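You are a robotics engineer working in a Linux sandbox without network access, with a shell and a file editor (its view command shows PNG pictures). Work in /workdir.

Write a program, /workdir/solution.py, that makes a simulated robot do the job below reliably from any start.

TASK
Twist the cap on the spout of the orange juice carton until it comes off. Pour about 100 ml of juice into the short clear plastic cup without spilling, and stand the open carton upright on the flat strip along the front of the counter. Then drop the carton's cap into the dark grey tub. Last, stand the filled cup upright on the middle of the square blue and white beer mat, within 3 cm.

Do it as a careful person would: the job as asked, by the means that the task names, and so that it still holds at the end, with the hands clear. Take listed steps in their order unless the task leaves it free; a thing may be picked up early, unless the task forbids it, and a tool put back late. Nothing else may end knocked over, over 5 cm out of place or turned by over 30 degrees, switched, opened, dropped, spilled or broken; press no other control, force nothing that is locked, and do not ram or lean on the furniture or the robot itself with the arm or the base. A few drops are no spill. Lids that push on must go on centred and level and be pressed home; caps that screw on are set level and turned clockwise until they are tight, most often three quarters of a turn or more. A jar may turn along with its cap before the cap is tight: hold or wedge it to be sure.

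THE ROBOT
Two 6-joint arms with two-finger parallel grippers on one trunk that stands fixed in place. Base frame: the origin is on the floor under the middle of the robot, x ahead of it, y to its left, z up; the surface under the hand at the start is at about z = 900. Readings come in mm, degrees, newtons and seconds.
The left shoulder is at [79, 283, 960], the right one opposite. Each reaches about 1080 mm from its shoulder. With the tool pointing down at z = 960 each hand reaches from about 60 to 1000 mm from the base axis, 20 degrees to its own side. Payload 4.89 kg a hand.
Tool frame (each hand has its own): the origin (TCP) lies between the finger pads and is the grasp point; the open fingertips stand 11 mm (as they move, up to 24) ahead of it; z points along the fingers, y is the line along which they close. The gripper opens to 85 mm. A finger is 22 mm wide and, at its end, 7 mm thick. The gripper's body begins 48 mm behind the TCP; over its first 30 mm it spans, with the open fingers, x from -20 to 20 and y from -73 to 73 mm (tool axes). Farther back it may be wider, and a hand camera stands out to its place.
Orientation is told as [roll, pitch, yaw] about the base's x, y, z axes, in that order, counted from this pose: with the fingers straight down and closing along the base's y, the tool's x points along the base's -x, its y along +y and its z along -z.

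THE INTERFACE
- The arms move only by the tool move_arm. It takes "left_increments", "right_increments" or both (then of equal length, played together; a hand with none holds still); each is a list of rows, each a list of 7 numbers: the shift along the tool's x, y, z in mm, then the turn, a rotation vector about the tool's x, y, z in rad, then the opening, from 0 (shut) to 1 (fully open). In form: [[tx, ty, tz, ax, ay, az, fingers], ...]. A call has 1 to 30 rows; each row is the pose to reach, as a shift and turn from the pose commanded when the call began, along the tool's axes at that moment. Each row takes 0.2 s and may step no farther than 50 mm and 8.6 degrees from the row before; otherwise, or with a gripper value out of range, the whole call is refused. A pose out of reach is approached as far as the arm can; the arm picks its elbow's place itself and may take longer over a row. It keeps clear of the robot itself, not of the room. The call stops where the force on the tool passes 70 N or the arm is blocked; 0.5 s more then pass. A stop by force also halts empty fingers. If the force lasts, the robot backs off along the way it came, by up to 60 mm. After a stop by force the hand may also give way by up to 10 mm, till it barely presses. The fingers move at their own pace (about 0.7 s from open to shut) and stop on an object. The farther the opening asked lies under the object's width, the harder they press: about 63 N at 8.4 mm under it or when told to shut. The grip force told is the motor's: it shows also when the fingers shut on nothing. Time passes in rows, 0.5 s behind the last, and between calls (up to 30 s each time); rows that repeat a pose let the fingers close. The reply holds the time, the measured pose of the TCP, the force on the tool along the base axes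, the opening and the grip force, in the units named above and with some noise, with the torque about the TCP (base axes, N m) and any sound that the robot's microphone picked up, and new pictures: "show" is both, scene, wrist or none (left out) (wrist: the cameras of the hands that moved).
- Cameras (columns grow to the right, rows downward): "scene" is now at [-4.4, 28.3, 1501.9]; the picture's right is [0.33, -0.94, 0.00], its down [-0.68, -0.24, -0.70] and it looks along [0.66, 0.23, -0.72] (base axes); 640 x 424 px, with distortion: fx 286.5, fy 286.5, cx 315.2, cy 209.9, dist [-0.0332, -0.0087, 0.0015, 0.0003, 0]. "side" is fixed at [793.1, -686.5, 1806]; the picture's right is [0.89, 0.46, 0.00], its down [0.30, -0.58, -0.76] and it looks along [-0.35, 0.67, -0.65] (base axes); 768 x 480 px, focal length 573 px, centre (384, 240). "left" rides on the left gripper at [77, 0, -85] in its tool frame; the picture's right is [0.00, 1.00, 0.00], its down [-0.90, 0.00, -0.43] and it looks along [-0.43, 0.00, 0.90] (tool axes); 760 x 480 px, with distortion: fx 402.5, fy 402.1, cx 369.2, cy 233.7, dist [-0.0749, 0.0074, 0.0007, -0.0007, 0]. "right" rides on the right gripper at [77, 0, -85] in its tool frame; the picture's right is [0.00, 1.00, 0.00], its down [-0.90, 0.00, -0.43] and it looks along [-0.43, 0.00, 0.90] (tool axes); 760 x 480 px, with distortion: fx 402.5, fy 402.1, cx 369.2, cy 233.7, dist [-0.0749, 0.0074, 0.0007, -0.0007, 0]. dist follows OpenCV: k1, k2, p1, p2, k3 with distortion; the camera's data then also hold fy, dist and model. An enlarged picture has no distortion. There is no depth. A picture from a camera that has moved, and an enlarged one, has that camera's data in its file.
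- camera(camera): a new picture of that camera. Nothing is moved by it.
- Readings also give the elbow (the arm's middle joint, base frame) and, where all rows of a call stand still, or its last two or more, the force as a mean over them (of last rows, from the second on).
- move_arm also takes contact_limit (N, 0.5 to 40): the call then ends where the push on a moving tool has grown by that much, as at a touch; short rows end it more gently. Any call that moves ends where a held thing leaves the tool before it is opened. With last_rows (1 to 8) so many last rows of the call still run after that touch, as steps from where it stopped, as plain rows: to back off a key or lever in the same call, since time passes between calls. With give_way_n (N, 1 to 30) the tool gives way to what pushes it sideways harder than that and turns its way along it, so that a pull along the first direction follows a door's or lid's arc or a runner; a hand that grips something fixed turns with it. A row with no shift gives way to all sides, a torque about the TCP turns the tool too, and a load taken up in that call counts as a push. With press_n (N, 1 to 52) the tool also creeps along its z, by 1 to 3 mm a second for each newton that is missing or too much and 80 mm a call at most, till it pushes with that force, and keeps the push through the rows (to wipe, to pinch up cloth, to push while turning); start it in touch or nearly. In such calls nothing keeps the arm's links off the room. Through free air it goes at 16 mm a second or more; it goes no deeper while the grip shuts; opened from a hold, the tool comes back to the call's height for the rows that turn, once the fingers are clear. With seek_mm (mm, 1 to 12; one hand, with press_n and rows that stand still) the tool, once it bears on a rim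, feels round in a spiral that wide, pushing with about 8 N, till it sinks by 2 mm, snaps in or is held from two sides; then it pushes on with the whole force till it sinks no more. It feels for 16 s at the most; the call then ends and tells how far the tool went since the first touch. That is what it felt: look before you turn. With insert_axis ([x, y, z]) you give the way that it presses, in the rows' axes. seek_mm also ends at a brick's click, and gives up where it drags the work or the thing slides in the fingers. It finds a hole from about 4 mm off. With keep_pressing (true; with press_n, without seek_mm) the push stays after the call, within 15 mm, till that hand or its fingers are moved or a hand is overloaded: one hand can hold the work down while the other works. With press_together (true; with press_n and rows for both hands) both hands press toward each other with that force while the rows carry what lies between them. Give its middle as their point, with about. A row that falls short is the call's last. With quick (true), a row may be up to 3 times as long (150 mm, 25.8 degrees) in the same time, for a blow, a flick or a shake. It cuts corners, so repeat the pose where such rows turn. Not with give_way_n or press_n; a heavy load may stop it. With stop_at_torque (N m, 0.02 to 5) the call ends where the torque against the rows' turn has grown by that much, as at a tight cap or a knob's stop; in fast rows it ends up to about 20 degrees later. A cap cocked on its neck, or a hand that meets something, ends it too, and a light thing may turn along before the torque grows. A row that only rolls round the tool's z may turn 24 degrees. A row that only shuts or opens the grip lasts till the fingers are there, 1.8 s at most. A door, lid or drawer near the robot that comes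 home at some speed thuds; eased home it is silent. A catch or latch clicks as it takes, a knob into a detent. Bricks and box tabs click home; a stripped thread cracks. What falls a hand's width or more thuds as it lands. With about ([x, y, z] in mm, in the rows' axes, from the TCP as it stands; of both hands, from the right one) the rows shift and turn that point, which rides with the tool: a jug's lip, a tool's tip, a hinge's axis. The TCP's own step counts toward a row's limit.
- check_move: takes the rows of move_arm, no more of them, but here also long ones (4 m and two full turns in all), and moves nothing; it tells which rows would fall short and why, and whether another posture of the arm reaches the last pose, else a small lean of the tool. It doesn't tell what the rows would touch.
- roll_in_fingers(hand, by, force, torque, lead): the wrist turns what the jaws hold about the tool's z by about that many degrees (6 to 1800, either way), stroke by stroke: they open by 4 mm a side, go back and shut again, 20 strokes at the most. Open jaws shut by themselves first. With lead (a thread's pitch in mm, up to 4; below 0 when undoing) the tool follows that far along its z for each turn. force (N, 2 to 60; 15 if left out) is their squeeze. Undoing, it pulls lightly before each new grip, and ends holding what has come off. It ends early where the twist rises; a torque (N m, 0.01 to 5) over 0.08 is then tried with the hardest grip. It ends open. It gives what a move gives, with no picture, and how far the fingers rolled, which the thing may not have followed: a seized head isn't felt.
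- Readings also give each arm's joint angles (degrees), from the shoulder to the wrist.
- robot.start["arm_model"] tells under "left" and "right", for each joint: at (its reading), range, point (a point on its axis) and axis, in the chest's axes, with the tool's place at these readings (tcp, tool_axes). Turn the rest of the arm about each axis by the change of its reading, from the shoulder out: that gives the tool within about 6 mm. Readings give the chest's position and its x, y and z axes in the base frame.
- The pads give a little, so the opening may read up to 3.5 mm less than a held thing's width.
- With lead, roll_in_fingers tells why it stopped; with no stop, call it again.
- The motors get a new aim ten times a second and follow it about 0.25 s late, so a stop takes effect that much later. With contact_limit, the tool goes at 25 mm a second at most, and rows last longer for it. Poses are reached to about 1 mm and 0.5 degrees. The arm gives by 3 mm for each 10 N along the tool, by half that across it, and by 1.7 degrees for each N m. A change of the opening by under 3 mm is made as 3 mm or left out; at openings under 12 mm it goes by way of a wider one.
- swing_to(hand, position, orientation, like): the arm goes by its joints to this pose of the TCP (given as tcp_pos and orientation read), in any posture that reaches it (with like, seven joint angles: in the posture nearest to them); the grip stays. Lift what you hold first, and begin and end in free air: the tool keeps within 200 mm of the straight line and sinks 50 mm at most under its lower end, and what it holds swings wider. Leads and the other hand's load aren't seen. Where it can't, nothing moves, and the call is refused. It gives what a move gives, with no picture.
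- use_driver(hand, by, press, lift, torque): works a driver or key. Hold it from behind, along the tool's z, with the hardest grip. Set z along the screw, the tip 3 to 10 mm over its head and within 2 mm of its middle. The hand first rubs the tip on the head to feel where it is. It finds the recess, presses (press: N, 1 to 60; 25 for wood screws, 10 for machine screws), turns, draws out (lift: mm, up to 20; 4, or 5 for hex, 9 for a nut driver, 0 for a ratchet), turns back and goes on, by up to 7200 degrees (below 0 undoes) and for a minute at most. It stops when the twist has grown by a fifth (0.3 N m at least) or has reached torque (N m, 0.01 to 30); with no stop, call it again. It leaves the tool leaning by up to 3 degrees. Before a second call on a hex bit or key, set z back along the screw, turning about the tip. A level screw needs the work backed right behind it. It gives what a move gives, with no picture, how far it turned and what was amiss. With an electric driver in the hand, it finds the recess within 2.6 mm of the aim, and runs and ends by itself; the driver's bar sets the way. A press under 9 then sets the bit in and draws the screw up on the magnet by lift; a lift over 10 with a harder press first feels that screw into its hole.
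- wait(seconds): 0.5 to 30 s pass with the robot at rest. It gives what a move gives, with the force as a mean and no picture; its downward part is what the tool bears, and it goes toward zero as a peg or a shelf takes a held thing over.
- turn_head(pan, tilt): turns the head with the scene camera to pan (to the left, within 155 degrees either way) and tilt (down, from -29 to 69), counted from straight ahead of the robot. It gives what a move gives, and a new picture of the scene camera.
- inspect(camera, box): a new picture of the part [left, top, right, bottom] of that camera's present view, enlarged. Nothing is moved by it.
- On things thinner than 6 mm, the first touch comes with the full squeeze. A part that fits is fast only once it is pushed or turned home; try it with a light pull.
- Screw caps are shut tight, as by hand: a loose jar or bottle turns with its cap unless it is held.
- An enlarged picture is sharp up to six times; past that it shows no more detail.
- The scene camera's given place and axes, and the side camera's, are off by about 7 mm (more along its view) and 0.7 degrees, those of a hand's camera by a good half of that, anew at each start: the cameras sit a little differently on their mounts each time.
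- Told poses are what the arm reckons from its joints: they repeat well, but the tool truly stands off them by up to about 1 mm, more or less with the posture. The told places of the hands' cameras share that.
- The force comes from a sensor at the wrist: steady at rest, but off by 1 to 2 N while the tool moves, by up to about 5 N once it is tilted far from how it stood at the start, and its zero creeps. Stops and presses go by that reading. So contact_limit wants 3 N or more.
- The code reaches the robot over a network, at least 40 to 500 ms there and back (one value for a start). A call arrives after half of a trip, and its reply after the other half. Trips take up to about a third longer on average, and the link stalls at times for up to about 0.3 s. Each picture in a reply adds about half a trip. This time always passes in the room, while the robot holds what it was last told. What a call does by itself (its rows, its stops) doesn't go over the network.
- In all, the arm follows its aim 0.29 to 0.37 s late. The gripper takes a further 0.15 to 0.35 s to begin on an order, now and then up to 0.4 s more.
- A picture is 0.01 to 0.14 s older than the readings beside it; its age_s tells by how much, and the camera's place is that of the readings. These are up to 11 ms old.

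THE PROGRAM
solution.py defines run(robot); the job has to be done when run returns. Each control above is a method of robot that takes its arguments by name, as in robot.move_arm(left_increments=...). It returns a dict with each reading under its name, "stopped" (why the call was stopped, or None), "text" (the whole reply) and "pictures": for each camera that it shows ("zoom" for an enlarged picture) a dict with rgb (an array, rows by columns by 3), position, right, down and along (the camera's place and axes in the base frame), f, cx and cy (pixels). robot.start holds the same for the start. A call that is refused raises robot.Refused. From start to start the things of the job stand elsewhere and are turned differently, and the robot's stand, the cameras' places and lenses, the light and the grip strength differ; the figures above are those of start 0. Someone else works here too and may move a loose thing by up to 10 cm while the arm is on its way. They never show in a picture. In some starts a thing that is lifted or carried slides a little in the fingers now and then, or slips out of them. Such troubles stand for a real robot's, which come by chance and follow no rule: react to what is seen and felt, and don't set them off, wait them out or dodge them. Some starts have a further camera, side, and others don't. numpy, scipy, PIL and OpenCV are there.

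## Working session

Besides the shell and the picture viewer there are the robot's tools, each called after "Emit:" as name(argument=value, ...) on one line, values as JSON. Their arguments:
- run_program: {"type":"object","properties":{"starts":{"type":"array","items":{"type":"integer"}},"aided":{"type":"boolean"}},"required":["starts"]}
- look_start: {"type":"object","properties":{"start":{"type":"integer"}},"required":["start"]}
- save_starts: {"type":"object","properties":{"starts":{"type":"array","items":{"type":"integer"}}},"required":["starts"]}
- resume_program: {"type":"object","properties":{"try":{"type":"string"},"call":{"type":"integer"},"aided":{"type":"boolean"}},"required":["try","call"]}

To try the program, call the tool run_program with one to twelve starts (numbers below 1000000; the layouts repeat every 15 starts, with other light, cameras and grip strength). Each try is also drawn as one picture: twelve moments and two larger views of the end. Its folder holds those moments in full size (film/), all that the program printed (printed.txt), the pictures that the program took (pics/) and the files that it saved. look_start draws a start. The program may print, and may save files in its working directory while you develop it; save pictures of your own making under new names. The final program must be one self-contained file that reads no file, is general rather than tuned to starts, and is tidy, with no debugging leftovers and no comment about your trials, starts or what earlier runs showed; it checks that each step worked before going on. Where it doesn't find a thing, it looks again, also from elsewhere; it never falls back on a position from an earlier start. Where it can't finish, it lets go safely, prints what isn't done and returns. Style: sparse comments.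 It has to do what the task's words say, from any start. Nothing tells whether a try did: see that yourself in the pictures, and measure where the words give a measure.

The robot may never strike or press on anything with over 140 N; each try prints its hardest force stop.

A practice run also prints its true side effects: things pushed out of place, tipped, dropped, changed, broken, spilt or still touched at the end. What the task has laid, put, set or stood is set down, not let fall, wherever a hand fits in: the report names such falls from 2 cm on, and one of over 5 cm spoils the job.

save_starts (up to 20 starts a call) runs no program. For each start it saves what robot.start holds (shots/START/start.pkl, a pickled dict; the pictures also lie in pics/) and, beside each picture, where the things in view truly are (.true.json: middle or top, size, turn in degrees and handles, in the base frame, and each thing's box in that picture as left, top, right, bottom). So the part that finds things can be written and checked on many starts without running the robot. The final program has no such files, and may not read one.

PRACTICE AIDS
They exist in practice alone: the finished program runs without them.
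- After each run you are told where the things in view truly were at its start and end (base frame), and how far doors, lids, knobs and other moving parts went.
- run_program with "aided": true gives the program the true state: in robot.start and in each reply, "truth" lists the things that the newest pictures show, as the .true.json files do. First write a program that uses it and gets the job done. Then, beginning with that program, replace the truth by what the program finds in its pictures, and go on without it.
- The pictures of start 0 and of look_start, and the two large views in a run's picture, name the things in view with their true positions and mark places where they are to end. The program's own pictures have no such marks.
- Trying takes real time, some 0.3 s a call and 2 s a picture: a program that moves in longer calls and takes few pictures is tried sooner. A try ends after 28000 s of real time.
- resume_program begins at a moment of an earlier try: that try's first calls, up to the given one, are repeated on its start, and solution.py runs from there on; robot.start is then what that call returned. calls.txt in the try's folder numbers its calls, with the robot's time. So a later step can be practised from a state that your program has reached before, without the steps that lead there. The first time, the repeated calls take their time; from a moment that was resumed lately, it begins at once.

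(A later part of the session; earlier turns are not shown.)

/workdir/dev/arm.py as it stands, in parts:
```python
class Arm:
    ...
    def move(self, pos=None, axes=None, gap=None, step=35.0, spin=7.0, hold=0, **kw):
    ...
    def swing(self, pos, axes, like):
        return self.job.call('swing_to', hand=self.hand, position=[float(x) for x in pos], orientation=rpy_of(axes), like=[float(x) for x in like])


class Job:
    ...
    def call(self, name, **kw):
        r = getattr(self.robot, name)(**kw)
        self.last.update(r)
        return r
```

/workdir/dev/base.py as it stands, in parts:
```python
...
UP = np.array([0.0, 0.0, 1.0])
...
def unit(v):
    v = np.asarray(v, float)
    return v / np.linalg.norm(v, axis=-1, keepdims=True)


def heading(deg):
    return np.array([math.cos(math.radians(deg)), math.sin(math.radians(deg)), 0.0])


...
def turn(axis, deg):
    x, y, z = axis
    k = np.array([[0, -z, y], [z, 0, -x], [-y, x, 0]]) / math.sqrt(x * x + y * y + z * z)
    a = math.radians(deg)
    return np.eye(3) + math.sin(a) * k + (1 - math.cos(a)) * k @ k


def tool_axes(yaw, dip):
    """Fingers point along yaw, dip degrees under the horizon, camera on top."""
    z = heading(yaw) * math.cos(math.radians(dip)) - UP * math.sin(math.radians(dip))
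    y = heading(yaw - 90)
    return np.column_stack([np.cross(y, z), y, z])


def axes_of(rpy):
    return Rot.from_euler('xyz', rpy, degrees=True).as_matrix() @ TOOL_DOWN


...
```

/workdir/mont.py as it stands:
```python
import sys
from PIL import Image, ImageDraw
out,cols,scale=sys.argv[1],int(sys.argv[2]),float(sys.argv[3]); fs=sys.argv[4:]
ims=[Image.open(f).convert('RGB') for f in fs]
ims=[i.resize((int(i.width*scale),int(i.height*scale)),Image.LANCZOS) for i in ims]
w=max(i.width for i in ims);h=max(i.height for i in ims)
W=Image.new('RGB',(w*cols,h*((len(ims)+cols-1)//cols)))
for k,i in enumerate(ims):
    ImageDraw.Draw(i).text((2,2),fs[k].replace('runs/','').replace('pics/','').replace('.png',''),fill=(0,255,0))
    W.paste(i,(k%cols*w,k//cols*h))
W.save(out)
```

Emit:
run_program(starts=[0], aided=true)

```text
start 0: the program ran to its end; ended at 91 s after 34 calls; force stops 0; side effects: juice is still touched; picture: runs/003_start0/film.png
truly, at the start (base frame, mm): juice carton middle [463.0, 150.0, 1016.0], turned -69.0 degrees; plastic cup middle [944.0, 248.0, 933.0], turned -90.0 degrees; counter front strip top [360.0, -300.0, 900.0], turned -90.0 degrees; lid middle [463.0, 150.0, 1131.0], turned -69.0 degrees; scrap tub middle [303.0, 469.0, 938.0], turned 64.0 degrees; beer mat middle [310.0, -140.0, 901.0], turned 140.0 degrees; crown cap middle [315.0, 453.0, 907.0], turned 64.0 degrees; small block middle [560.0, 528.0, 922.0], turned -76.0 degrees; crown cap middle [312.0, 487.0, 907.0], turned 64.0 degrees; crown cap middle [283.0, 467.0, 907.0], turned 64.0 degrees
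truly, at the end (base frame, mm): juice carton middle [395.0, -6.0, 1017.0], turned -41.0 degrees; plastic cup middle [592.0, 175.0, 938.0], turned -98.0 degrees; counter front strip top [360.0, -300.0, 900.0], turned -90.0 degrees; lid middle [366.0, -40.0, 1123.0], turned -41.0 degrees; scrap tub middle [303.0, 469.0, 938.0], turned 64.0 degrees; beer mat middle [310.0, -140.0, 901.0], turned 140.0 degrees; second lane key middle [254.0, 21.0, 775.0], slid to -0.0 (shut 0.0, open 5.0); third lane key middle [253.0, -214.0, 775.0], slid to -0.0 (shut 0.0, open 5.0); first lane key middle [254.0, 262.0, 775.0], slid to -0.0 (shut 0.0, open 5.0)
truly, parts that move: second lane key slides from 0 (shut) to 5 (open) mm: -0 at the start, -0 to -0 on the way, -0 at the end; first lane key slides from 0 (shut) to 5 (open) mm: -0 at the start, -0 to -0 on the way, -0 at the end; third lane key slides from 0 (shut) to 5 (open) mm: -0 at the start, -0 to -0 on the way, -0 at the end; first cup carrier slides from 0 (shut) to 395 (open) mm: 0 at the start, 0 to 0 on the way, -0 at the end; second cup carrier slides from 0 (shut) to 368 (open) mm: 0 at the start, 0 to 0 on the way, 0 at the end
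}]
carry 62.2 [590.8, 174.9, 966.4] F [-0.4, -0.6, 0.4] [-0.87, -0.66, 0.5] T [0.03, 0.09, 0.1] gap 69.6 34.1 None
[{'name': 'plastic cup', 'centre': [593.0, 174.0, 952.0], 'size': [82.0, 80.0, 75.0], 'yaw': -98.0, 'tilt': 1, 'foot_top_z': [913.0, 990.0]}]
down 66.7 [589.8, 175.2, 952.6] F [-1.0, -0.6, 1.4] None T [0.01, 0.0, 0.17] gap 69.6 34.1 stopped in row 16 (left hand): the force on the tool changed by as much as was asked; the commanded pose now lies on the row's line, as far along as the tool got
[{'name': 'plastic cup', 'centre': [592.0, 175.0, 938.0], 'size': [82.0, 80.0, 75.0], 'yaw': -98.0, 'tilt': 0, 'foot_top_z': [900.0, 975.0]}]
[12.0, -5.5, 0.0, 74.7, 69.5, 89.9, -32.9]
[ 371.  -36. 1126.]
cap 84.9 [371.7, -36.6, 1145.8] F [-0.8, 1.1, 7.3] [-0.63, 0.88, 7.24] T [0.09, -0.12, 0.03] gap 45.2 1.2 None
clock: 87.7
left_tcp_pos: [371.4, -36.3, 1157.0]
left_orientation: [-1.1, 0.3, -43.7]
left_contact_force: [-0.2, 0.0, 2.0]
left_mean force: [0.58, 1.42, 8.24]
left_wrist_torque: [-0.1, 0.07, 0.01]
left_finger_gap: 0.0
left_gripper_force: 46.9
left_joint angles: [41.2, 6.0, 0.0, 81.5, 87.2, 88.9, -2.6]
left_elbow: [88.9, 386.1, 1383.1]
right_tcp_pos: [398.9, -0.9, 1008.7]
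right_orientation: [173.3, 89.1, 43.1]
right_contact_force: [-3.2, 3.0, -9.2]
right_mean force: [-4.87, 0.18, -13.72]
right_wrist_torque: [0.11, 0.03, -0.63]
right_finger_gap: 67.2
right_gripper_force: 26.9
right_joint angles: [25.2, -1.5, 0.0, 137.1, 46.5, -65.4, 0.3]
right_elbow: [46.9, -418.8, 1385.1]
chest position: [0.0, 0.0, 959.8]
chest axes: [[1.0, 0.0, -0.0001], [0.0, 1.0, 0.0], [0.0001, 0.0, 1.0]]
head pan, tilt: [19.2, 45.9]
fingers rolled: 0.0
strokes: 0
stopped: the grip shut on nothing
rolled 87.7 [371.4, -36.3, 1157.0] F [-0.2, 0.0, 2.0] [0.58, 1.42, 8.24] T [-0.1, 0.07, 0.01] gap 0.0 46.9 the grip shut on nothing
[{'name': 'juice carton', 'centre': [395.0, -6.0, 1017.0], 'size': [69.0, 69.0, 233.0], 'yaw': -41.0, 'tilt': 23, 'foot_top_z': [896.0, 1138.0]}, {'name': 'lid', 'centre': [366.0, -40.0, 1123.0], 'size': [27.0, 27.0, 11.0], 'yaw': -41.0, 'tilt': 23, 'foot_top_z': [1112.0, 1133.0]}]
up 90.7 [371.4, -35.8, 1186.2] F [-0.2, 0.3, 0.1] None T [-0.03, -0.04, -0.02] gap 44.4 0.1 None
[{'name': 'juice carton', 'centre': [395.0, -7.0, 1017.0], 'size': [69.0, 69.0, 233.0], 'yaw': -41.0, 'tilt': 23, 'foot_top_z': [896.0, 1138.0]}, {'name': 'lid', 'centre': [366.0, -40.0, 1123.0], 'size': [27.0, 27.0, 11.0], 'yaw': -41.0, 'tilt': 23, 'foot_top_z': [1112.0, 1133.0]}]
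```

```bash
cd /workdir; head -28 runs/003_start0/printed.txt | cut -c1-260; ls runs/003_start0/pics/*.png | xargs -n1 basename | tr '\n' ' '
```

```text
at 14.6 [462.3, 149.8, 1000.0] F [-2.1, 1.0, -2.4] [-1.71, 1.65, -2.54] T [0.18, -0.24, -0.32] gap 85.2 0.0 None
g72 17.0 [462.2, 149.8, 1000.0] F [-2.2, 1.3, -2.2] [-2.11, 1.32, -2.36] T [0.17, -0.22, -0.36] gap 72.4 0.0 None
g69 19.1 [462.2, 149.8, 1000.0] F [-2.1, 1.3, -2.3] [-2.13, 1.34, -2.35] T [0.17, -0.23, -0.36] gap 69.2 0.1 None
g66 21.1 [462.1, 149.9, 1000.0] F [-2.3, 2.4, -2.1] [-2.49, 1.79, -2.23] T [0.2, -0.31, -0.43] gap 68.0 9.7 None
g63 23.5 [461.9, 149.9, 1000.0] F [-2.4, 1.6, -2.3] [-2.46, 1.6, -2.28] T [0.21, -0.27, -0.31] gap 67.2 26.0 None
lift 26.2 [463.4, 150.3, 1011.9] F [-1.8, 1.5, -9.9] [-1.89, 1.62, -9.8] T [0.2, -0.31, -0.38] gap 67.2 27.0 None
{'name': 'juice carton', 'centre': [464.0, 150.0, 1028.0], 'size': [69.0, 69.0, 233.0], 'yaw': -69.0, 'tilt': 0, 'foot_top_z': [912.0, 1145.0]}
w 29.6 [463.4, 150.4, 1011.9] F [-1.6, 1.8, -9.6] [-1.82, 1.56, -9.81] T [0.19, -0.27, -0.42] gap 67.2 26.4 None
carry 33.0 [399.1, 0.0, 1011.4] F [-3.6, 2.2, -9.5] [-4.04, 2.19, -9.52] T [0.23, -0.12, -0.61] gap 67.2 26.4 None
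down 34.7 [399.5, -0.2, 1009.3] F [-3.2, 3.0, -7.0] None T [0.28, -0.13, -0.59] gap 67.2 26.5 stopped in row 4 (right hand): the force on the tool changed by as much as was asked; the commanded pose now lies on the row's line, as far along as the tool got
{'stopped': "stopped in row 4 (right hand): the force on the tool changed by as much as was asked; the commanded pose now lies on the row's line, as far along as the tool got", 'clock': 34.7, "right joints allow a turn about the tool's z of": [170.0, -170.0], 
w 36.6 [399.5, -0.2, 1009.3] F [-3.6, 3.0, -8.2] [-3.37, 2.83, -8.08] T [0.22, -0.08, -0.65] gap 67.2 26.3 None
at 44.6 [944.5, 248.5, 946.2] F [-0.6, -0.8, 1.1] [-0.41, -0.81, 1.12] T [0.05, 0.16, 0.12] gap 85.2 0.1 None
g73 47.4 [944.4, 248.6, 946.7] F [-0.9, -0.7, 2.9] [-0.88, -0.68, 2.28] T [0.02, 0.14, 0.13] gap 74.8 6.7 None
[{'name': 'plastic cup', 'centre': [945.0, 249.0, 933.0], 'size': [82.0, 80.0, 75.0], 'yaw': -90.0, 'tilt': 0, 'foot_top_z': [895.0, 970.0]}]
g70 50.0 [944.2, 248.7, 946.8] F [-0.9, -0.7, 2.9] [-1.0, -0.69, 2.73] T [0.03, 0.17, 0.12] gap 73.2 17.5 None
[{'name': 'plastic cup', 'centre': [946.0, 248.0, 933.0], 'size': [82.0, 80.0, 75.0], 'yaw': -90.0, 'tilt': 0, 'foot_top_z': [895.0, 970.0]}]
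g67 52.6 [944.0, 248.8, 947.0] F [-1.3, -0.7, 4.5] [-1.38, -0.65, 4.26] T [0.03, 0.18, 0.12] gap 72.0 29.3 None
[{'name': 'plastic cup', 'centre': [946.0, 248.0, 933.0], 'size': [82.0, 80.0, 75.0], 'yaw': -90.0, 'tilt': 0, 'foot_top_z': [895.0, 970.0]}]
g64 54.9 [943.4, 248.7, 947.5] F [-1.5, -0.5, 4.9] [-1.49, -0.61, 4.59] T [0.03, 0.23, 0.11] gap 69.6 34.0 None
[{'name': 'plastic cup', 'centre': [946.0, 248.0, 933.0], 'size': [82.0, 80.0, 75.0], 'yaw': -90.0, 'tilt': 0, 'foot_top_z': [895.0, 970.0]}]
lift 57.5 [944.7, 248.2, 964.9] F [-0.4, -0.9, 0.6] [-0.47, -0.9, 0.91] T [0.03, 0.1, 0.12] gap 69.6 34.4 None
[{'name': 'plastic cup', 'centre': [947.0, 248.0, 950.0], 'size': [82.0, 80.0, 75.0], 'yaw': -90.0, 'tilt': 0, 'foot_top_z': [913.0, 988.0]}]
carry 62.2 [590.8, 174.9, 966.4] F [-0.4, -0.6, 0.4] [-0.87, -0.66, 0.5] T [0.03, 0.09, 0.1] gap 69.6 34.1 None
[{'name': 'plastic cup', 'centre': [593.0, 174.0, 952.0], 'size': [82.0, 80.0, 75.0], 'yaw': -98.0, 'tilt': 1, 'foot_top_z': [913.0, 990.0]}]
down 66.7 [589.8, 175.2, 952.6] F [-1.0, -0.6, 1.4] None T [0.01, 0.0, 0.17] gap 69.6 34.1 stopped in row 16 (left hand): the force on the tool changed by as much as was asked; the commanded pose now lies on the row's line, as far along as the tool got
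[{'name': 'plastic cup', 'centre': [592.0, 175.0, 938.0], 'size': [82.0, 80.0, 75.0], 'yaw': -98.0, 'tilt': 0, 'foot_top_z': [900.0, 975.0]}]
[12.0, -5.5, 0.0, 74.7, 69.5, 89.9, -32.9]
000_left.png 000_right.png 000_scene.png 000_side.png 013_right.png 013_scene.png 022_left.png 023_left.png 025_left.png 026_left.png 028_left.png 029_left.png 030_left.png 030_scene.png 032_left.png 034_left.png 038_left.png 038_scene.png 039_left.png 040_left.png 040_scene.png 042_left.png 043_left.png 043_scene.png 
```

View /workdir/runs/003_start0/film.png

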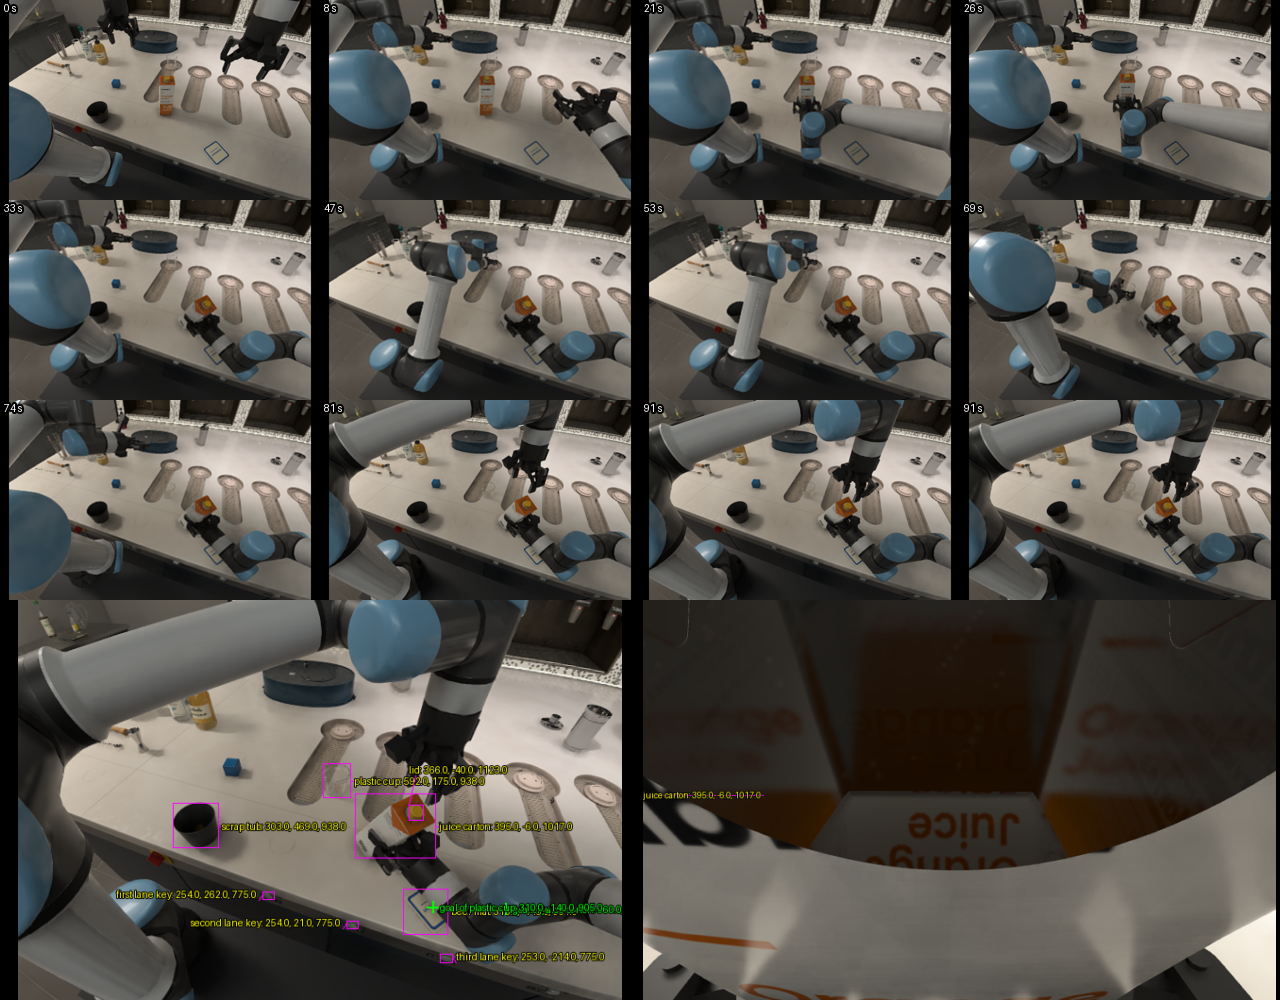

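```bash
cd /workdir; cat > dev/util.py <<'E'


def st(j, h, tag, r=None):
    L = j.last
    print(tag, L['clock'], L[h + '_tcp_pos'], 'F', L[h + '_contact_force'], (r or {}).get(h + '_mean force'), 'T', L[h + '_wrist_torque'], 'gap', L[h + '_finger_gap'], L[h + '_gripper_force'], L['stopped'], flush=True)


def tr(r, *names):
    for t in r.get('truth', []):
        if t['name'] in names:
            print('   truth', t['name'], t['centre'], t['yaw'], t['tilt'], t['foot_top_z'])


def thing(r, name):
    return [t for t in r['truth'] if t['name'] == name][0]
E
cat > dev/e3.py <<'E'


def run(robot):
    j = Job(robot)
    L, R = j.left, j.right
    t = thing(robot.start, 'juice carton')
    c = np.array(t['centre'][:2] + [1030.]); yaw = t['yaw'] % 90
    R.swing([400, -150, 1200], tool_axes(30, 0), [40, 10, 0, 90, 20, -90, 0])
    A = tool_axes(yaw, 0)
    R.move(c - 130 * heading(yaw) + 20 * UP, A)
    r = R.move(c - 70 * heading(yaw), A, show='wrist'); tr(r, 'juice carton')
    r = R.move(c, A, hold=3); st(j, 'right', 'at', r)
    for g in (70, 63, 0):
        r = R.move(gap=g, hold=4); st(j, 'right', f'g{g}', r)
    r = R.move(c + 12 * UP, step=4, hold=4, show='wrist'); st(j, 'right', 'lift', r); tr(r, 'juice carton')
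    w = np.array([400, 0, 1030.])
    for k in (0.33, 0.66, 1, 0, 1):
        r = R.move(c + (w - c) * k + 12 * UP, tool_axes(yaw + (50 - yaw) * k, 0), step=20, spin=4, hold=3, show='wrist'); st(j, 'right', 'carry', r); tr(r, 'juice carton')
    r = R.move(w + 60 * UP, tool_axes(50, 25), step=20, spin=4, hold=10, show='wrist'); st(j, 'right', 'dip25', r); tr(r, 'juice carton')
    r = R.move(w + 60 * UP, tool_axes(50, 0), step=20, spin=4, hold=10, show='wrist'); st(j, 'right', 'dip0', r); tr(r, 'juice carton')
    r = R.move(w + 60 * UP, turn(heading(50), -80) @ tool_axes(50, 0), step=20, spin=4, hold=5, show='both'); st(j, 'right', 'roll', r); tr(r, 'juice carton', 'lid')
    r = R.move(w + 20 * UP, tool_axes(50, 0), step=20, spin=4, hold=5, show='wrist'); st(j, 'right', 'dip0', r); tr(r, 'juice carton')
E
cat dev/base.py dev/arm.py dev/util.py dev/e3.py > solution.py
```

```text
(no output)
```

Emit:
run_program(starts=[0,1], aided=true)

```text
start 0: the program ran to its end; ended at 58 s after 17 calls; force stops 0; side effects: juice is still touched; picture: runs/004_start0/film.png
truly, at the start (base frame, mm): juice carton middle [463.0, 150.0, 1016.0], turned -69.0 degrees; plastic cup middle [944.0, 248.0, 933.0], turned -90.0 degrees; counter front strip top [360.0, -300.0, 900.0], turned -90.0 degrees; lid middle [463.0, 150.0, 1131.0], turned -69.0 degrees; scrap tub middle [303.0, 469.0, 938.0], turned 64.0 degrees; beer mat middle [310.0, -140.0, 901.0], turned 140.0 degrees; crown cap middle [315.0, 453.0, 907.0], turned 64.0 degrees; small block middle [560.0, 528.0, 922.0], turned -76.0 degrees; crown cap middle [312.0, 487.0, 907.0], turned 64.0 degrees; crown cap middle [283.0, 467.0, 907.0], turned 64.0 degrees
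truly, at the end (base frame, mm): juice carton middle [400.0, 0.0, 1037.0], turned -40.0 degrees; plastic cup middle [944.0, 248.0, 933.0], turned -90.0 degrees; counter front strip top [360.0, -300.0, 900.0], turned -90.0 degrees; lid middle [402.0, 0.0, 1151.0], turned -40.0 degrees; scrap tub middle [303.0, 469.0, 938.0], turned 64.0 degrees; beer mat middle [310.0, -140.0, 901.0], turned 140.0 degrees; second lane key middle [254.0, 21.0, 775.0], slid to -0.0 (shut 0.0, open 5.0); third lane key middle [253.0, -214.0, 775.0], slid to -0.0 (shut 0.0, open 5.0); first lane key middle [254.0, 262.0, 775.0], slid to -0.0 (shut 0.0, open 5.0); crown cap middle [315.0, 453.0, 907.0], turned 64.0 degrees; small block middle [560.0, 528.0, 922.0], turned -76.0 degrees; crown cap middle [312.0, 487.0, 907.0], turned 64.0 degrees; crown cap middle [283.0, 467.0, 907.0], turned 64.0 degrees
truly, parts that move: second lane key slides from 0 (shut) to 5 (open) mm: -0 at the start, -0 to -0 on the way, -0 at the end; first lane key slides from 0 (shut) to 5 (open) mm: -0 at the start, -0 to -0 on the way, -0 at the end; third lane key slides from 0 (shut) to 5 (open) mm: -0 at the start, -0 to -0 on the way, -0 at the end
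   truth juice carton [463.0, 150.0, 1016.0] -69.0 0 [900.0, 1133.0]
at 10.8 [463.3, 149.7, 1030.2] F [-2.0, 1.2, -2.4] [-1.76, 1.51, -2.62] T [0.17, -0.24, -0.34] gap 85.2 0.0 None
g70 13.2 [463.3, 149.7, 1030.2] F [-1.9, 1.2, -2.9] [-1.98, 1.18, -2.54] T [0.19, -0.29, -0.33] gap 70.4 0.0 None
g63 15.7 [462.8, 150.2, 1030.3] F [-2.6, 2.5, -2.6] [-2.46, 2.13, -2.49] T [0.15, -0.31, -0.41] gap 67.2 24.2 None
g0 18.1 [462.3, 150.4, 1030.3] F [-3.2, 2.3, -2.5] [-2.83, 2.15, -2.61] T [0.16, -0.26, -0.41] gap 66.4 55.2 None
lift 20.5 [463.8, 149.5, 1041.9] F [-1.9, 1.6, -9.7] [-1.85, 1.52, -9.53] T [0.2, -0.27, -0.4] gap 66.4 55.7 None
   truth juice carton [464.0, 149.0, 1028.0] -69.0 0 [912.0, 1145.0]
carry 22.9 [441.7, 101.0, 1041.8] F [-2.5, 1.8, -9.3] [-2.68, 1.81, -9.53] T [0.2, -0.19, -0.46] gap 66.4 55.6 None
   truth juice carton [442.0, 101.0, 1028.0] -60.0 1 [911.0, 1145.0]
carry 25.3 [422.2, 50.8, 1042.0] F [-2.9, 2.6, -9.9] [-3.17, 2.12, -9.48] T [0.28, -0.22, -0.59] gap 66.4 55.9 None
   truth juice carton [423.0, 50.0, 1028.0] -50.0 1 [911.0, 1145.0]
carry 27.7 [399.8, -0.1, 1042.4] F [-3.7, 2.4, -9.4] [-3.94, 2.29, -9.47] T [0.25, -0.13, -0.64] gap 66.4 55.2 None
   truth juice carton [400.0, -1.0, 1028.0] -40.0 1 [912.0, 1145.0]
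carry 31.4 [463.6, 149.8, 1041.6] F [-1.9, 1.5, -9.3] [-1.6, 1.53, -9.39] T [0.18, -0.24, -0.38] gap 66.4 55.3 None
   truth juice carton [464.0, 149.0, 1028.0] -70.0 1 [911.0, 1145.0]
carry 35.0 [400.5, -0.2, 1042.1] F [-3.6, 2.8, -9.6] [-3.92, 2.36, -9.42] T [0.27, -0.14, -0.68] gap 66.4 54.7 None
   truth juice carton [401.0, 0.0, 1028.0] -41.0 1 [911.0, 1145.0]
dip25 39.6 [399.6, 0.8, 1090.1] F [-3.1, 1.9, -8.9] [-2.9, 1.73, -9.07] T [0.17, -0.35, -0.52] gap 66.4 54.7 None
   truth juice carton [397.0, -4.0, 1078.0] -41.0 25 [957.0, 1198.0]
dip0 44.3 [399.7, -0.8, 1090.3] F [-3.3, 2.8, -9.4] [-3.51, 2.68, -9.28] T [0.25, -0.13, -0.64] gap 66.4 54.9 None
   truth juice carton [400.0, -1.0, 1076.0] -40.0 1 [959.0, 1194.0]
roll 50.8 [400.7, -0.1, 1089.4] F [-4.0, 2.4, -9.4] [-3.66, 2.48, -9.54] T [0.41, 0.05, -0.68] gap 66.4 54.9 None
   truth juice carton [412.0, -9.0, 1087.0] -44.0 80 [1031.0, 1143.0]
   truth lid [326.0, 64.0, 1108.0] -44.0 80 [1093.0, 1122.0]
dip0 57.4 [400.0, 0.1, 1050.4] F [-3.3, 2.6, -9.0] [-3.32, 2.48, -9.08] T [0.21, -0.1, -0.61] gap 66.4 54.9 None
   truth juice carton [400.0, 0.0, 1037.0] -40.0 1 [920.0, 1154.0]

start 1: the program ran to its end; ended at 52 s after 17 calls; force stops 0; side effects: juice is still touched; picture: runs/004_start1/film.png
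truly, at the start (base frame, mm): juice carton middle [483.0, 145.0, 1016.0], turned 53.0 degrees; plastic cup middle [994.0, 248.0, 933.0], turned -90.0 degrees; counter front strip top [410.0, -300.0, 900.0], turned -90.0 degrees; lid middle [483.0, 145.0, 1131.0], turned 53.0 degrees; scrap tub middle [375.0, 563.0, 938.0], turned -152.0 degrees; beer mat middle [328.0, -134.0, 901.0], turned -124.0 degrees
truly, at the end (base frame, mm): juice carton middle [402.0, 2.0, 1023.0], turned 50.0 degrees; plastic cup middle [994.0, 248.0, 933.0], turned -90.0 degrees; counter front strip top [410.0, -300.0, 900.0], turned -90.0 degrees; lid middle [398.0, -2.0, 1137.0], turned 50.0 degrees; scrap tub middle [375.0, 563.0, 938.0], turned -152.0 degrees; beer mat middle [328.0, -134.0, 901.0], turned -124.0 degrees; second lane key middle [303.0, 21.0, 775.0], slid to -0.0 (shut 0.0, open 5.0); third lane key middle [303.0, -214.0, 775.0], slid to -0.0 (shut 0.0, open 5.0); first lane key middle [303.0, 262.0, 775.0], slid to -0.0 (shut 0.0, open 5.0)
truly, parts that move: third lane key slides from 0 (shut) to 5 (open) mm: -0 at the start, -0 to -0 on the way, -0 at the end; second lane key slides from 0 (shut) to 5 (open) mm: -0 at the start, -0 to -0 on the way, -0 at the end; first lane key slides from 0 (shut) to 5 (open) mm: -0 at the start, -0 to -0 on the way, -0 at the end
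   truth juice carton [483.0, 145.0, 1016.0] 53.0 0 [900.0, 1133.0]
at 9.2 [483.1, 145.5, 1030.8] F [1.6, 0.4, 1.8] [2.13, 1.02, 1.8] T [-0.16, 0.29, 0.13] gap 85.2 0.0 None
g70 11.6 [483.1, 145.5, 1030.8] F [1.8, 0.4, 1.4] [1.81, 0.4, 1.8] T [-0.11, 0.25, 0.16] gap 70.3 0.0 None
g63 13.8 [483.1, 145.2, 1030.8] F [2.2, -0.7, 1.9] [2.13, -0.39, 1.99] T [-0.1, 0.27, 0.14] gap 67.2 23.5 None
g0 16.1 [483.0, 144.8, 1030.9] F [1.6, -0.3, 2.0] [1.96, -0.23, 2.03] T [-0.17, 0.27, 0.25] gap 63.1 59.2 None
lift 18.3 [482.9, 145.6, 1041.7] F [1.8, 0.2, -5.9] [1.82, 0.37, -5.86] T [-0.14, 0.26, 0.17] gap 63.1 59.3 None
   truth juice carton [483.0, 146.0, 1027.0] 53.0 0 [911.0, 1144.0]
carry 20.4 [456.2, 96.6, 1041.8] F [1.6, 1.1, -5.4] [1.56, 0.66, -5.51] T [-0.17, 0.32, 0.07] gap 63.1 59.5 None
   truth juice carton [456.0, 97.0, 1027.0] 52.0 0 [911.0, 1144.0]
carry 22.4 [427.7, 49.8, 1041.2] F [2.3, 1.1, -5.9] [2.05, 0.25, -5.56] T [-0.1, 0.28, 0.14] gap 63.1 59.3 None
   truth juice carton [428.0, 50.0, 1027.0] 51.0 0 [910.0, 1144.0]
carry 24.5 [399.7, -0.1, 1042.4] F [1.6, 1.1, -5.1] [1.63, 0.62, -5.22] T [-0.19, 0.36, 0.06] gap 63.1 59.2 None
   truth juice carton [400.0, 0.0, 1028.0] 50.0 0 [911.0, 1145.0]
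carry 27.7 [483.2, 145.1, 1042.5] F [2.1, 0.3, -5.6] [2.11, 0.8, -5.73] T [-0.14, 0.28, 0.2] gap 63.1 59.3 None
   truth juice carton [484.0, 146.0, 1028.0] 53.0 0 [911.0, 1145.0]
carry 31.0 [399.8, 1.0, 1044.2] F [3.0, 2.7, 3.7] [2.23, 2.08, 1.55] T [0.05, 0.22, 0.18] gap 63.1 58.7 None
   truth juice carton [401.0, 3.0, 1017.0] 50.0 2 [899.0, 1135.0]
dip25 35.3 [400.0, -0.5, 1087.6] F [1.5, 0.3, -6.3] [1.34, 0.15, -6.27] T [0.05, 0.17, 0.1] gap 63.1 58.3 None
   truth juice carton [394.0, -7.0, 1062.0] 50.0 23 [941.0, 1183.0]
dip0 39.5 [400.0, -0.5, 1090.6] F [1.6, 1.0, -5.9] [1.78, 0.84, -5.73] T [-0.12, 0.29, 0.07] gap 63.1 58.3 None
   truth juice carton [401.0, 1.0, 1064.0] 50.0 2 [946.0, 1181.0]
roll 45.4 [400.1, 0.7, 1089.6] F [1.9, 0.6, -5.7] [1.83, 0.64, -5.52] T [0.06, 0.53, 0.14] gap 63.1 59.0 None
   truth juice carton [422.0, -14.0, 1084.0] 52.0 80 [1029.0, 1140.0]
   truth lid [332.0, 54.0, 1105.0] 52.0 80 [1090.0, 1119.0]
dip0 51.4 [400.3, -0.3, 1049.9] F [2.0, 0.6, -5.1] [1.74, 0.69, -5.14] T [-0.2, 0.37, 0.13] gap 63.1 58.0 None
   truth juice carton [402.0, 2.0, 1023.0] 50.0 3 [905.0, 1141.0]
```

```bash
cd /workdir; cat > dev/e4.py <<'E'


def run(robot):
    j = Job(robot)
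    L, R = j.left, j.right
    c = np.array([463, 150, 1025.])
    R.swing([400, -150, 1200], tool_axes(30, 0), [40, 10, 0, 90, 20, -90, 0])
    L.swing([560, 400, 1250], tool_axes(-12, 20), [0, 10, 0, 90, 0, -90, 0])
    R.move(c - 130 * heading(21) + 20 * UP, tool_axes(21, 0))
    r = R.move(c, tool_axes(21, 0), hold=3); st(j, 'right', 'at', r)
    for g in (70, 60):
        r = R.move(gap=g, hold=4); st(j, 'right', f'g{g}', r)
    r = R.move(c + 12 * UP, step=4, hold=4)
    w = np.array([400, 0, 1025.])
    r = R.move(w + 12 * UP, tool_axes(50, 0), step=20, spin=4, hold=3); st(j, 'right', 'carry', r)
    r = R.move(w - 5 * UP, tool_axes(50, 0), step=1.5, contact_limit=7); st(j, 'right', 'down', r)
    r = j.call('wait', seconds=1); st(j, 'right', 'w', r)
    u = np.array([944, 248, 946.])
    A = tool_axes(-12, 18)
    L.move(u - 120 * heading(-12) + 40 * UP, A)
    L.move(u - 60 * heading(-12), A)
    r = L.move(u, A, step=15, hold=3, show='wrist'); st(j, 'left', 'at', r)
    r = L.move(gap=71, hold=4, show='wrist'); st(j, 'left', f'g', r); tr(r, 'plastic cup')
    r = L.move(u + 20 * UP, step=5, hold=3, show='wrist'); st(j, 'left', 'lift', r); tr(r, 'plastic cup')
    v = np.array([590, 175, 951.])
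    A = tool_axes(-20, 18)
    r = L.move(v + 15 * UP, A, step=25, hold=3, show='both'); st(j, 'left', 'carry', r); tr(r, 'plastic cup')
    r = L.move(v - 4 * UP, A, step=1.2, contact_limit=3); st(j, 'left', 'down', r)
    r = L.move(gap=85, hold=3, show='wrist'); tr(r, 'plastic cup')
    L.move(v - 70 * heading(-20), A, step=15, show='wrist')
    L.move(v - 70 * heading(-20) + 300 * UP + [0, 100, 0], A)
    D = axes_of([0, 0, -45])
    r = L.swing([450, 200, 1280], D, [30, 0, 0, 80, 70, 90, 0]); print(r['left_joint angles'])
    r = L.move([400, 0, 1200], D, show='both'); tr(r, 'lid', 'juice carton')
    lid = np.array(thing(r, 'lid')['centre'])
    r = L.move(lid + 40 * UP, D, gap=45, show='wrist')
    r = L.move(lid + 17 * UP, D, step=8, hold=3, show='both'); st(j, 'left', 'cap', r)
    for k in range(3):
        r = j.call('roll_in_fingers', hand='left', by=-720, force=30, torque=2.0, lead=-3)
        print({k: v for k, v in r.items() if not k.startswith(('left_', 'right_', 'chest', 'head', 'text', 'pictures', 'truth'))})
        st(j, 'left', 'rolled', r); st(j, 'right', 'rolled', r)
        r2 = j.call('camera', camera='left'); tr(r2, 'lid', 'juice carton')
        if r['left_gripper_force'] > 5:
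            L.opening = 22 / 85
            break
    r = L.move(L.pos + 30 * UP, step=5, contact_limit=6, show='both'); st(j, 'left', 'up', r); st(j, 'right', 'up', r)
    tr(r, 'lid', 'juice carton')
E
cat dev/base.py dev/arm.py dev/util.py dev/e4.py > solution.py
```

```text
(no output)
```

Emit:
run_program(starts=[0], aided=true)

```text
start 0: the program ran to its end; ended at 98 s after 27 calls; force stops 0; side effects: juice is still touched; juice/cap is still touched; picture: runs/005_start0/film.png
truly, at the start (base frame, mm): juice carton middle [463.0, 150.0, 1016.0], turned -69.0 degrees; plastic cup middle [944.0, 248.0, 933.0], turned -90.0 degrees; counter front strip top [360.0, -300.0, 900.0], turned -90.0 degrees; lid middle [463.0, 150.0, 1131.0], turned -69.0 degrees; scrap tub middle [303.0, 469.0, 938.0], turned 64.0 degrees; beer mat middle [310.0, -140.0, 901.0], turned 140.0 degrees; crown cap middle [315.0, 453.0, 907.0], turned 64.0 degrees; small block middle [560.0, 528.0, 922.0], turned -76.0 degrees; crown cap middle [312.0, 487.0, 907.0], turned 64.0 degrees; crown cap middle [283.0, 467.0, 907.0], turned 64.0 degrees
truly, at the end (base frame, mm): juice carton middle [401.0, 0.0, 1017.0], turned -40.0 degrees; plastic cup middle [589.0, 175.0, 938.0], turned -98.0 degrees; counter front strip top [360.0, -300.0, 900.0], turned -90.0 degrees; lid middle [402.0, 1.0, 1170.0], turned -61.0 degrees; scrap tub middle [303.0, 469.0, 938.0], turned 64.0 degrees; beer mat middle [310.0, -140.0, 901.0], turned 140.0 degrees; second lane key middle [254.0, 21.0, 775.0], slid to -0.0 (shut 0.0, open 5.0); third lane key middle [253.0, -214.0, 775.0], slid to -0.0 (shut 0.0, open 5.0); first lane key middle [254.0, 262.0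, 775.0], slid to -0.0 (shut 0.0, open 5.0)
truly, parts that move: second lane key slides from 0 (shut) to 5 (open) mm: -0 at the start, -0 to -0 on the way, -0 at the end; first lane key slides from 0 (shut) to 5 (open) mm: -0 at the start, -0 to -0 on the way, -0 at the end; third lane key slides from 0 (shut) to 5 (open) mm: -0 at the start, -0 to -0 on the way, -0 at the end; first cup carrier slides from 0 (shut) to 395 (open) mm: 0 at the start, 0 to 0 on the way, 0 at the end; second cup carrier slides from 0 (shut) to 368 (open) mm: 0 at the start, 0 to 0 on the way, 0 at the end
2.9, 149.8, 1025.7] F [-2.5, 4.4, -2.3] [-2.65, 3.67, -2.17] T [0.43, -0.36, -0.31] gap 66.8 37.7 None
carry 24.1 [399.9, 0.6, 1036.7] F [-3.9, 2.5, -9.4] [-3.9, 2.36, -9.18] T [0.25, -0.12, -0.68] gap 66.8 37.7 None
down 27.3 [400.4, -0.5, 1026.0] F [-3.5, 2.1, -7.1] None T [0.31, -0.16, -0.6] gap 66.8 37.8 stopped in row 12 (right hand): the force on the tool changed by as much as was asked; the commanded pose now lies on the row's line, as far along as the tool got
w 29.2 [400.4, -0.5, 1026.0] F [-3.8, 2.5, -8.8] [-3.64, 2.66, -8.48] T [0.32, -0.15, -0.62] gap 66.8 37.9 None
at 36.8 [943.6, 248.6, 946.1] F [-0.2, -1.2, 0.9] [-0.23, -1.01, 0.94] T [0.06, 0.14, 0.19] gap 85.2 0.1 None
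g 39.5 [943.2, 248.7, 946.8] F [-0.4, -0.9, 3.4] [-0.51, -0.9, 2.43] T [0.0, 0.12, 0.16] gap 74.0 11.2 None
   truth plastic cup [945.0, 248.0, 933.0] -90.0 0 [895.0, 970.0]
lift 42.1 [944.7, 248.1, 965.3] F [-0.4, -0.8, 0.5] [-0.47, -0.74, 0.72] T [0.03, 0.09, 0.11] gap 74.0 10.8 None
   truth plastic cup [947.0, 248.0, 951.0] -90.0 0 [914.0, 989.0]
carry 46.9 [589.6, 174.9, 967.5] F [-0.4, -0.7, 0.8] [-0.78, -0.78, 0.56] T [0.06, 0.14, 0.1] gap 72.8 6.2 None
   truth plastic cup [591.0, 174.0, 961.0] -98.0 4 [920.0, 1001.0]
down 51.9 [590.2, 174.4, 947.8] F [-0.8, -0.7, 0.6] None T [0.04, 0.07, 0.14] gap 72.8 5.7 None
   truth plastic cup [589.0, 175.0, 938.0] -98.0 0 [900.0, 975.0]
[12.0, -5.2, 0.0, 74.4, 69.1, 90.0, -33.1]
   truth juice carton [401.0, 0.0, 1017.0] -40.0 1 [900.0, 1134.0]
   truth lid [402.0, 2.0, 1131.0] -40.0 1 [1126.0, 1137.0]
cap 70.4 [402.2, 1.8, 1148.2] F [0.1, 0.4, 0.4] [0.16, 0.26, 0.27] T [-0.05, 0.02, 0.01] gap 45.2 0.1 None
{'stopped': 'it has come off its thread and is still held', 'clock': 94.6, 'fingers rolled': -340.0, 'strokes': 3}
rolled 94.6 [401.6, 1.1, 1155.9] F [0.1, 0.5, 0.2] None T [-0.07, 0.01, -0.02] gap 26.8 62.7 it has come off its thread and is still held
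rolled 94.6 [400.6, 0.2, 1026.3] F [-3.8, 2.2, -9.5] None T [0.27, -0.15, -0.66] gap 66.8 37.9 it has come off its thread and is still held
   truth juice carton [401.0, 0.0, 1017.0] -40.0 1 [900.0, 1134.0]
   truth lid [402.0, 1.0, 1139.0] -61.0 1 [1134.0, 1145.0]
up 97.4 [402.0, 1.3, 1186.1] F [0.1, 0.2, 0.2] None T [-0.02, 0.02, -0.01] gap 26.8 27.0 None
up 97.4 [400.6, 0.2, 1026.3] F [-3.9, 2.2, -9.3] None T [0.25, -0.13, -0.67] gap 66.8 38.1 None
   truth juice carton [401.0, 0.0, 1017.0] -40.0 1 [900.0, 1134.0]
   truth lid [402.0, 1.0, 1170.0] -61.0 1 [1164.0, 1175.0]
```

```bash
cd /workdir; cat > dev/cam.py <<'E'


class View:
    """A picture with its camera."""

    def __init__(self, pic):
        self.rgb = np.asarray(pic['rgb'])
        self.h, self.w = self.rgb.shape[:2]
        self.eye = np.array(pic['position'], float)
        self.R = np.array([pic['right'], pic['down'], pic['along']], float)
        self.f = np.array([pic['f'], pic.get('fy', pic['f'])], float)
        self.c = np.array([pic['cx'], pic['cy']], float)
        self.k = np.array(pic.get('dist', np.zeros(5)), float)

    def _distort(self, n):
        x, y = n[..., 0], n[..., 1]
        k1, k2, p1, p2, k3 = self.k
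        r2 = np.minimum(x * x + y * y, 2.5)
        s = 1 + r2 * (k1 + r2 * (k2 + r2 * k3))
        return np.stack([x * s + 2 * p1 * x * y + p2 * (r2 + 2 * x * x),
                         y * s + p1 * (r2 + 2 * y * y) + 2 * p2 * x * y], -1)

    def pixel(self, points):
        q = (np.asarray(points, float) - self.eye) @ self.R.T
        n = np.clip(q[..., :2] / np.maximum(q[..., 2:], 1e-3), -8, 8)
        return self._distort(n) * self.f + self.c

    def ray(self, pixels):
        want = (np.asarray(pixels, float) - self.c) / self.f
        n = want.copy()
        for _ in range(8):
            n += want - self._distort(n)
        return unit(np.concatenate([n, np.ones_like(n[..., :1])], -1) @ self.R)

    def on_level(self, pixels, z):
        d = self.ray(pixels)
        return self.eye + d * (z - self.eye[2]) / np.minimum(d[..., 2:], -1e-3)
E
cat > dev/e5.py <<'E'


def pour_pose(cup, yaw, tilt, below):
    s, c = math.sin(math.radians(tilt)), math.cos(math.radians(tilt))
    side = heading(yaw + 90)
    off = np.interp(tilt, [0, 35], [-100, -12])
    t = np.linspace(14, 233, 40)
    xs, zs = off + 23.5 * c - t * s, -23.5 * s - t * c
    z = max(np.max(np.where(xs > -50, 975 + 10, 900 + 10) - zs), 1000)
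    lip = np.array([cup[0], cup[1], z]) + side * off
    A = turn(heading(yaw), -tilt) @ tool_axes(yaw, 0)
    return lip - A @ np.array([below, -11, 0]), A


def run(robot):
    j = Job(robot)
    L, R = j.left, j.right
    L.opening = 22 / 85; R.opening = 60 / 85
    cup = np.array([589, 175, 900.])
    A = tool_axes(-25, 60) @ np.diag([-1, -1, 1.])
    L.move(cup - 140 * heading(-25) + 300 * UP, axes_of([0, 0, -25]))
    r = L.move(cup - 140 * heading(-25) + 85 * UP, A, show='both')
    sv = View(r['pictures']['scene']); lv = View(r['pictures']['left'])
    u, v = sv.pixel(cup + 60 * UP); sbox = [int(u - 53), int(v - 35), int(u + 53), int(v + 35)]
    u, v = lv.pixel(cup + 70 * UP); lbox = [int(u - 190), max(0, int(v - 120)), int(u + 190), max(0, int(v - 120)) + 240]
    r = R.move(R.pos + 12 * UP, step=4, hold=4)
    r = R.move(*pour_pose(cup, 50, 0, 108), step=20); 
    r = j.call('wait', seconds=2); st(j, 'right', 'w', r)
    for t in (12, 24, 35, 45, 55, 60):
        r = R.move(*pour_pose(cup, 50, t, 108), step=15, spin=3, hold=5); st(j, 'right', f't{t}', r)
    w0 = r['right_mean force'][2]
    t = 60
    while t < 100:
        t += 1.5
        r = R.move(*pour_pose(cup, 50, t, 108), step=15, spin=1, hold=5); st(j, 'right', f't{t}', r)
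        r2 = j.call('inspect', camera='left', box=lbox); tr(r2, 'juice carton')
        if r['right_mean force'][2] - w0 > 0.8:
            break
    j.call('inspect', camera='scene', box=sbox)
    for t in (60, 45, 35, 24, 12, 0):
        r = R.move(*pour_pose(cup, 50, t, 108), step=15, spin=3, hold=5); st(j, 'right', f't{t}', r)
    r = j.call('wait', seconds=2); st(j, 'right', 'w', r)
    r = j.call('inspect', camera='left', box=lbox); print(r['truth'])
    j.call('inspect', camera='scene', box=sbox)
E
cat dev/base.py dev/cam.py dev/arm.py dev/util.py dev/e5.py > solution.py
```

```text
(no output)
```

Emit:
resume_program(try="runs/005_start0", call=27, aided=true)

```text
start 0: the program crashed; ended at 135 s after 13 calls; force stops 0; side effects: juice tipped; juice is still touched; juice/cap is still touched; picture: runs/006_start0/film.png
truly, at the start (base frame, mm): juice carton middle [463.0, 150.0, 1016.0], turned -69.0 degrees; plastic cup middle [944.0, 248.0, 933.0], turned -90.0 degrees; counter front strip top [360.0, -300.0, 900.0], turned -90.0 degrees; lid middle [463.0, 150.0, 1131.0], turned -69.0 degrees; scrap tub middle [303.0, 469.0, 938.0], turned 64.0 degrees; beer mat middle [310.0, -140.0, 901.0], turned 140.0 degrees; crown cap middle [315.0, 453.0, 907.0], turned 64.0 degrees; small block middle [560.0, 528.0, 922.0], turned -76.0 degrees; crown cap middle [312.0, 487.0, 907.0], turned 64.0 degrees; crown cap middle [283.0, 467.0, 907.0], turned 64.0 degrees
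truly, at the end (base frame, mm): juice carton middle [685.0, 94.0, 993.0], turned -40.0 degrees; plastic cup middle [589.0, 175.0, 938.0], turned -98.0 degrees; counter front strip top [360.0, -300.0, 900.0], turned -90.0 degrees; lid middle [468.0, 231.0, 974.0], turned 156.0 degrees; scrap tub middle [303.0, 469.0, 938.0], turned 64.0 degrees; beer mat middle [310.0, -140.0, 901.0], turned 140.0 degrees; second cup carrier middle [918.0, 14.0, 886.0], slid to 0.0 (shut 0.0, open 368.0); first lane key middle [254.0, 262.0, 775.0], slid to -0.0 (shut 0.0, open 5.0); crown cap middle [312.0, 487.0, 907.0], turned 64.0 degrees; small block middle [560.0, 528.0, 922.0], turned -76.0 degrees; first cup carrier middle [945.0, 248.0, 886.0], slid to 0.0 (shut 0.0, open 395.0); second lane key middle [254.0, 21.0, 775.0], slid to -0.0 (shut 0.0, open 5.0)
truly, parts that move: second lane key slides from 0 (shut) to 5 (open) mm: -0 at the start, -0 to -0 on the way, -0 at the end; first lane key slides from 0 (shut) to 5 (open) mm: -0 at the start, -0 to -0 on the way, -0 at the end; third lane key slides from 0 (shut) to 5 (open) mm: -0 at the start, -0 to -0 on the way, -0 at the end; first cup carrier slides from 0 (shut) to 395 (open) mm: 0 at the start, 0 to 0 on the way, 0 at the end; second cup carrier slides from 0 (shut) to 368 (open) mm: 0 at the start, 0 to 0 on the way, 0 at the end; third cup carrier slides from 0 (shut) to 318 (open) mm: 0 at the start, 0 to 0 on the way, 0 at the end
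w 115.3 [674.0, 103.3, 1034.3] F [-3.5, 2.4, -9.5] [-3.63, 2.27, -9.35] T [0.26, -0.15, -0.62] gap 66.8 37.8 None
t12 118.3 [668.3, 109.0, 1039.7] F [-3.2, 1.8, -9.2] [-3.45, 2.1, -9.3] T [0.26, -0.04, -0.54] gap 66.8 37.3 None
t24 121.4 [660.7, 114.9, 1038.1] F [-3.5, 1.8, -9.1] [-3.51, 1.99, -9.12] T [0.29, 0.04, -0.58] gap 66.8 37.5 None
t35 124.2 [652.8, 121.5, 1032.2] F [-3.9, 2.3, -9.0] [-3.73, 2.28, -9.3] T [0.32, 0.1, -0.67] gap 66.8 37.7 None
t45 127.0 [662.1, 113.0, 1022.9] F [-3.6, 2.7, -8.9] [-3.7, 2.44, -9.09] T [0.33, 0.15, -0.67] gap 66.8 37.8 None
t55 129.8 [671.1, 106.9, 1010.5] F [-3.8, 2.6, -9.3] [-3.77, 2.35, -9.1] T [0.39, 0.13, -0.68] gap 66.8 38.4 None
t60 132.2 [674.0, 103.1, 1001.4] F [-3.6, 2.4, -8.6] [-3.7, 2.6, -8.94] T [0.31, 0.2, -0.63] gap 66.8 37.6 None
t61.5 134.6 [674.3, 103.1, 1000.2] F [-3.6, 2.6, -9.5] [-3.55, 2.6, -9.23] T [0.45, 0.11, -0.65] gap 66.8 37.3 None
Traceback (most recent call last):
  File "solution.py", line 216, in run
    r2 = j.call('inspect', camera='left', box=lbox); tr(r2, 'juice carton')
  File "solution.py", line 163, in call
    r = getattr(self.robot, name)(**kw)
Refused: 521 is not a number from 0 to 480
```

```bash
cd /workdir; ls runs/006_start0/pics | tail; P=runs/006_start0/pics; python3 mont.py /tmp/m.png 2 1 $(ls $P/*_left.png | tail -1) $(ls runs/006_start0/film/*.png | tail -1) $(ls runs/005_start0/pics/*_left.png | tail -6)
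```

```text
040_left.json
040_left.png
040_scene.json
040_scene.png
043_left.json
043_left.png
043_scene.json
043_scene.png
```

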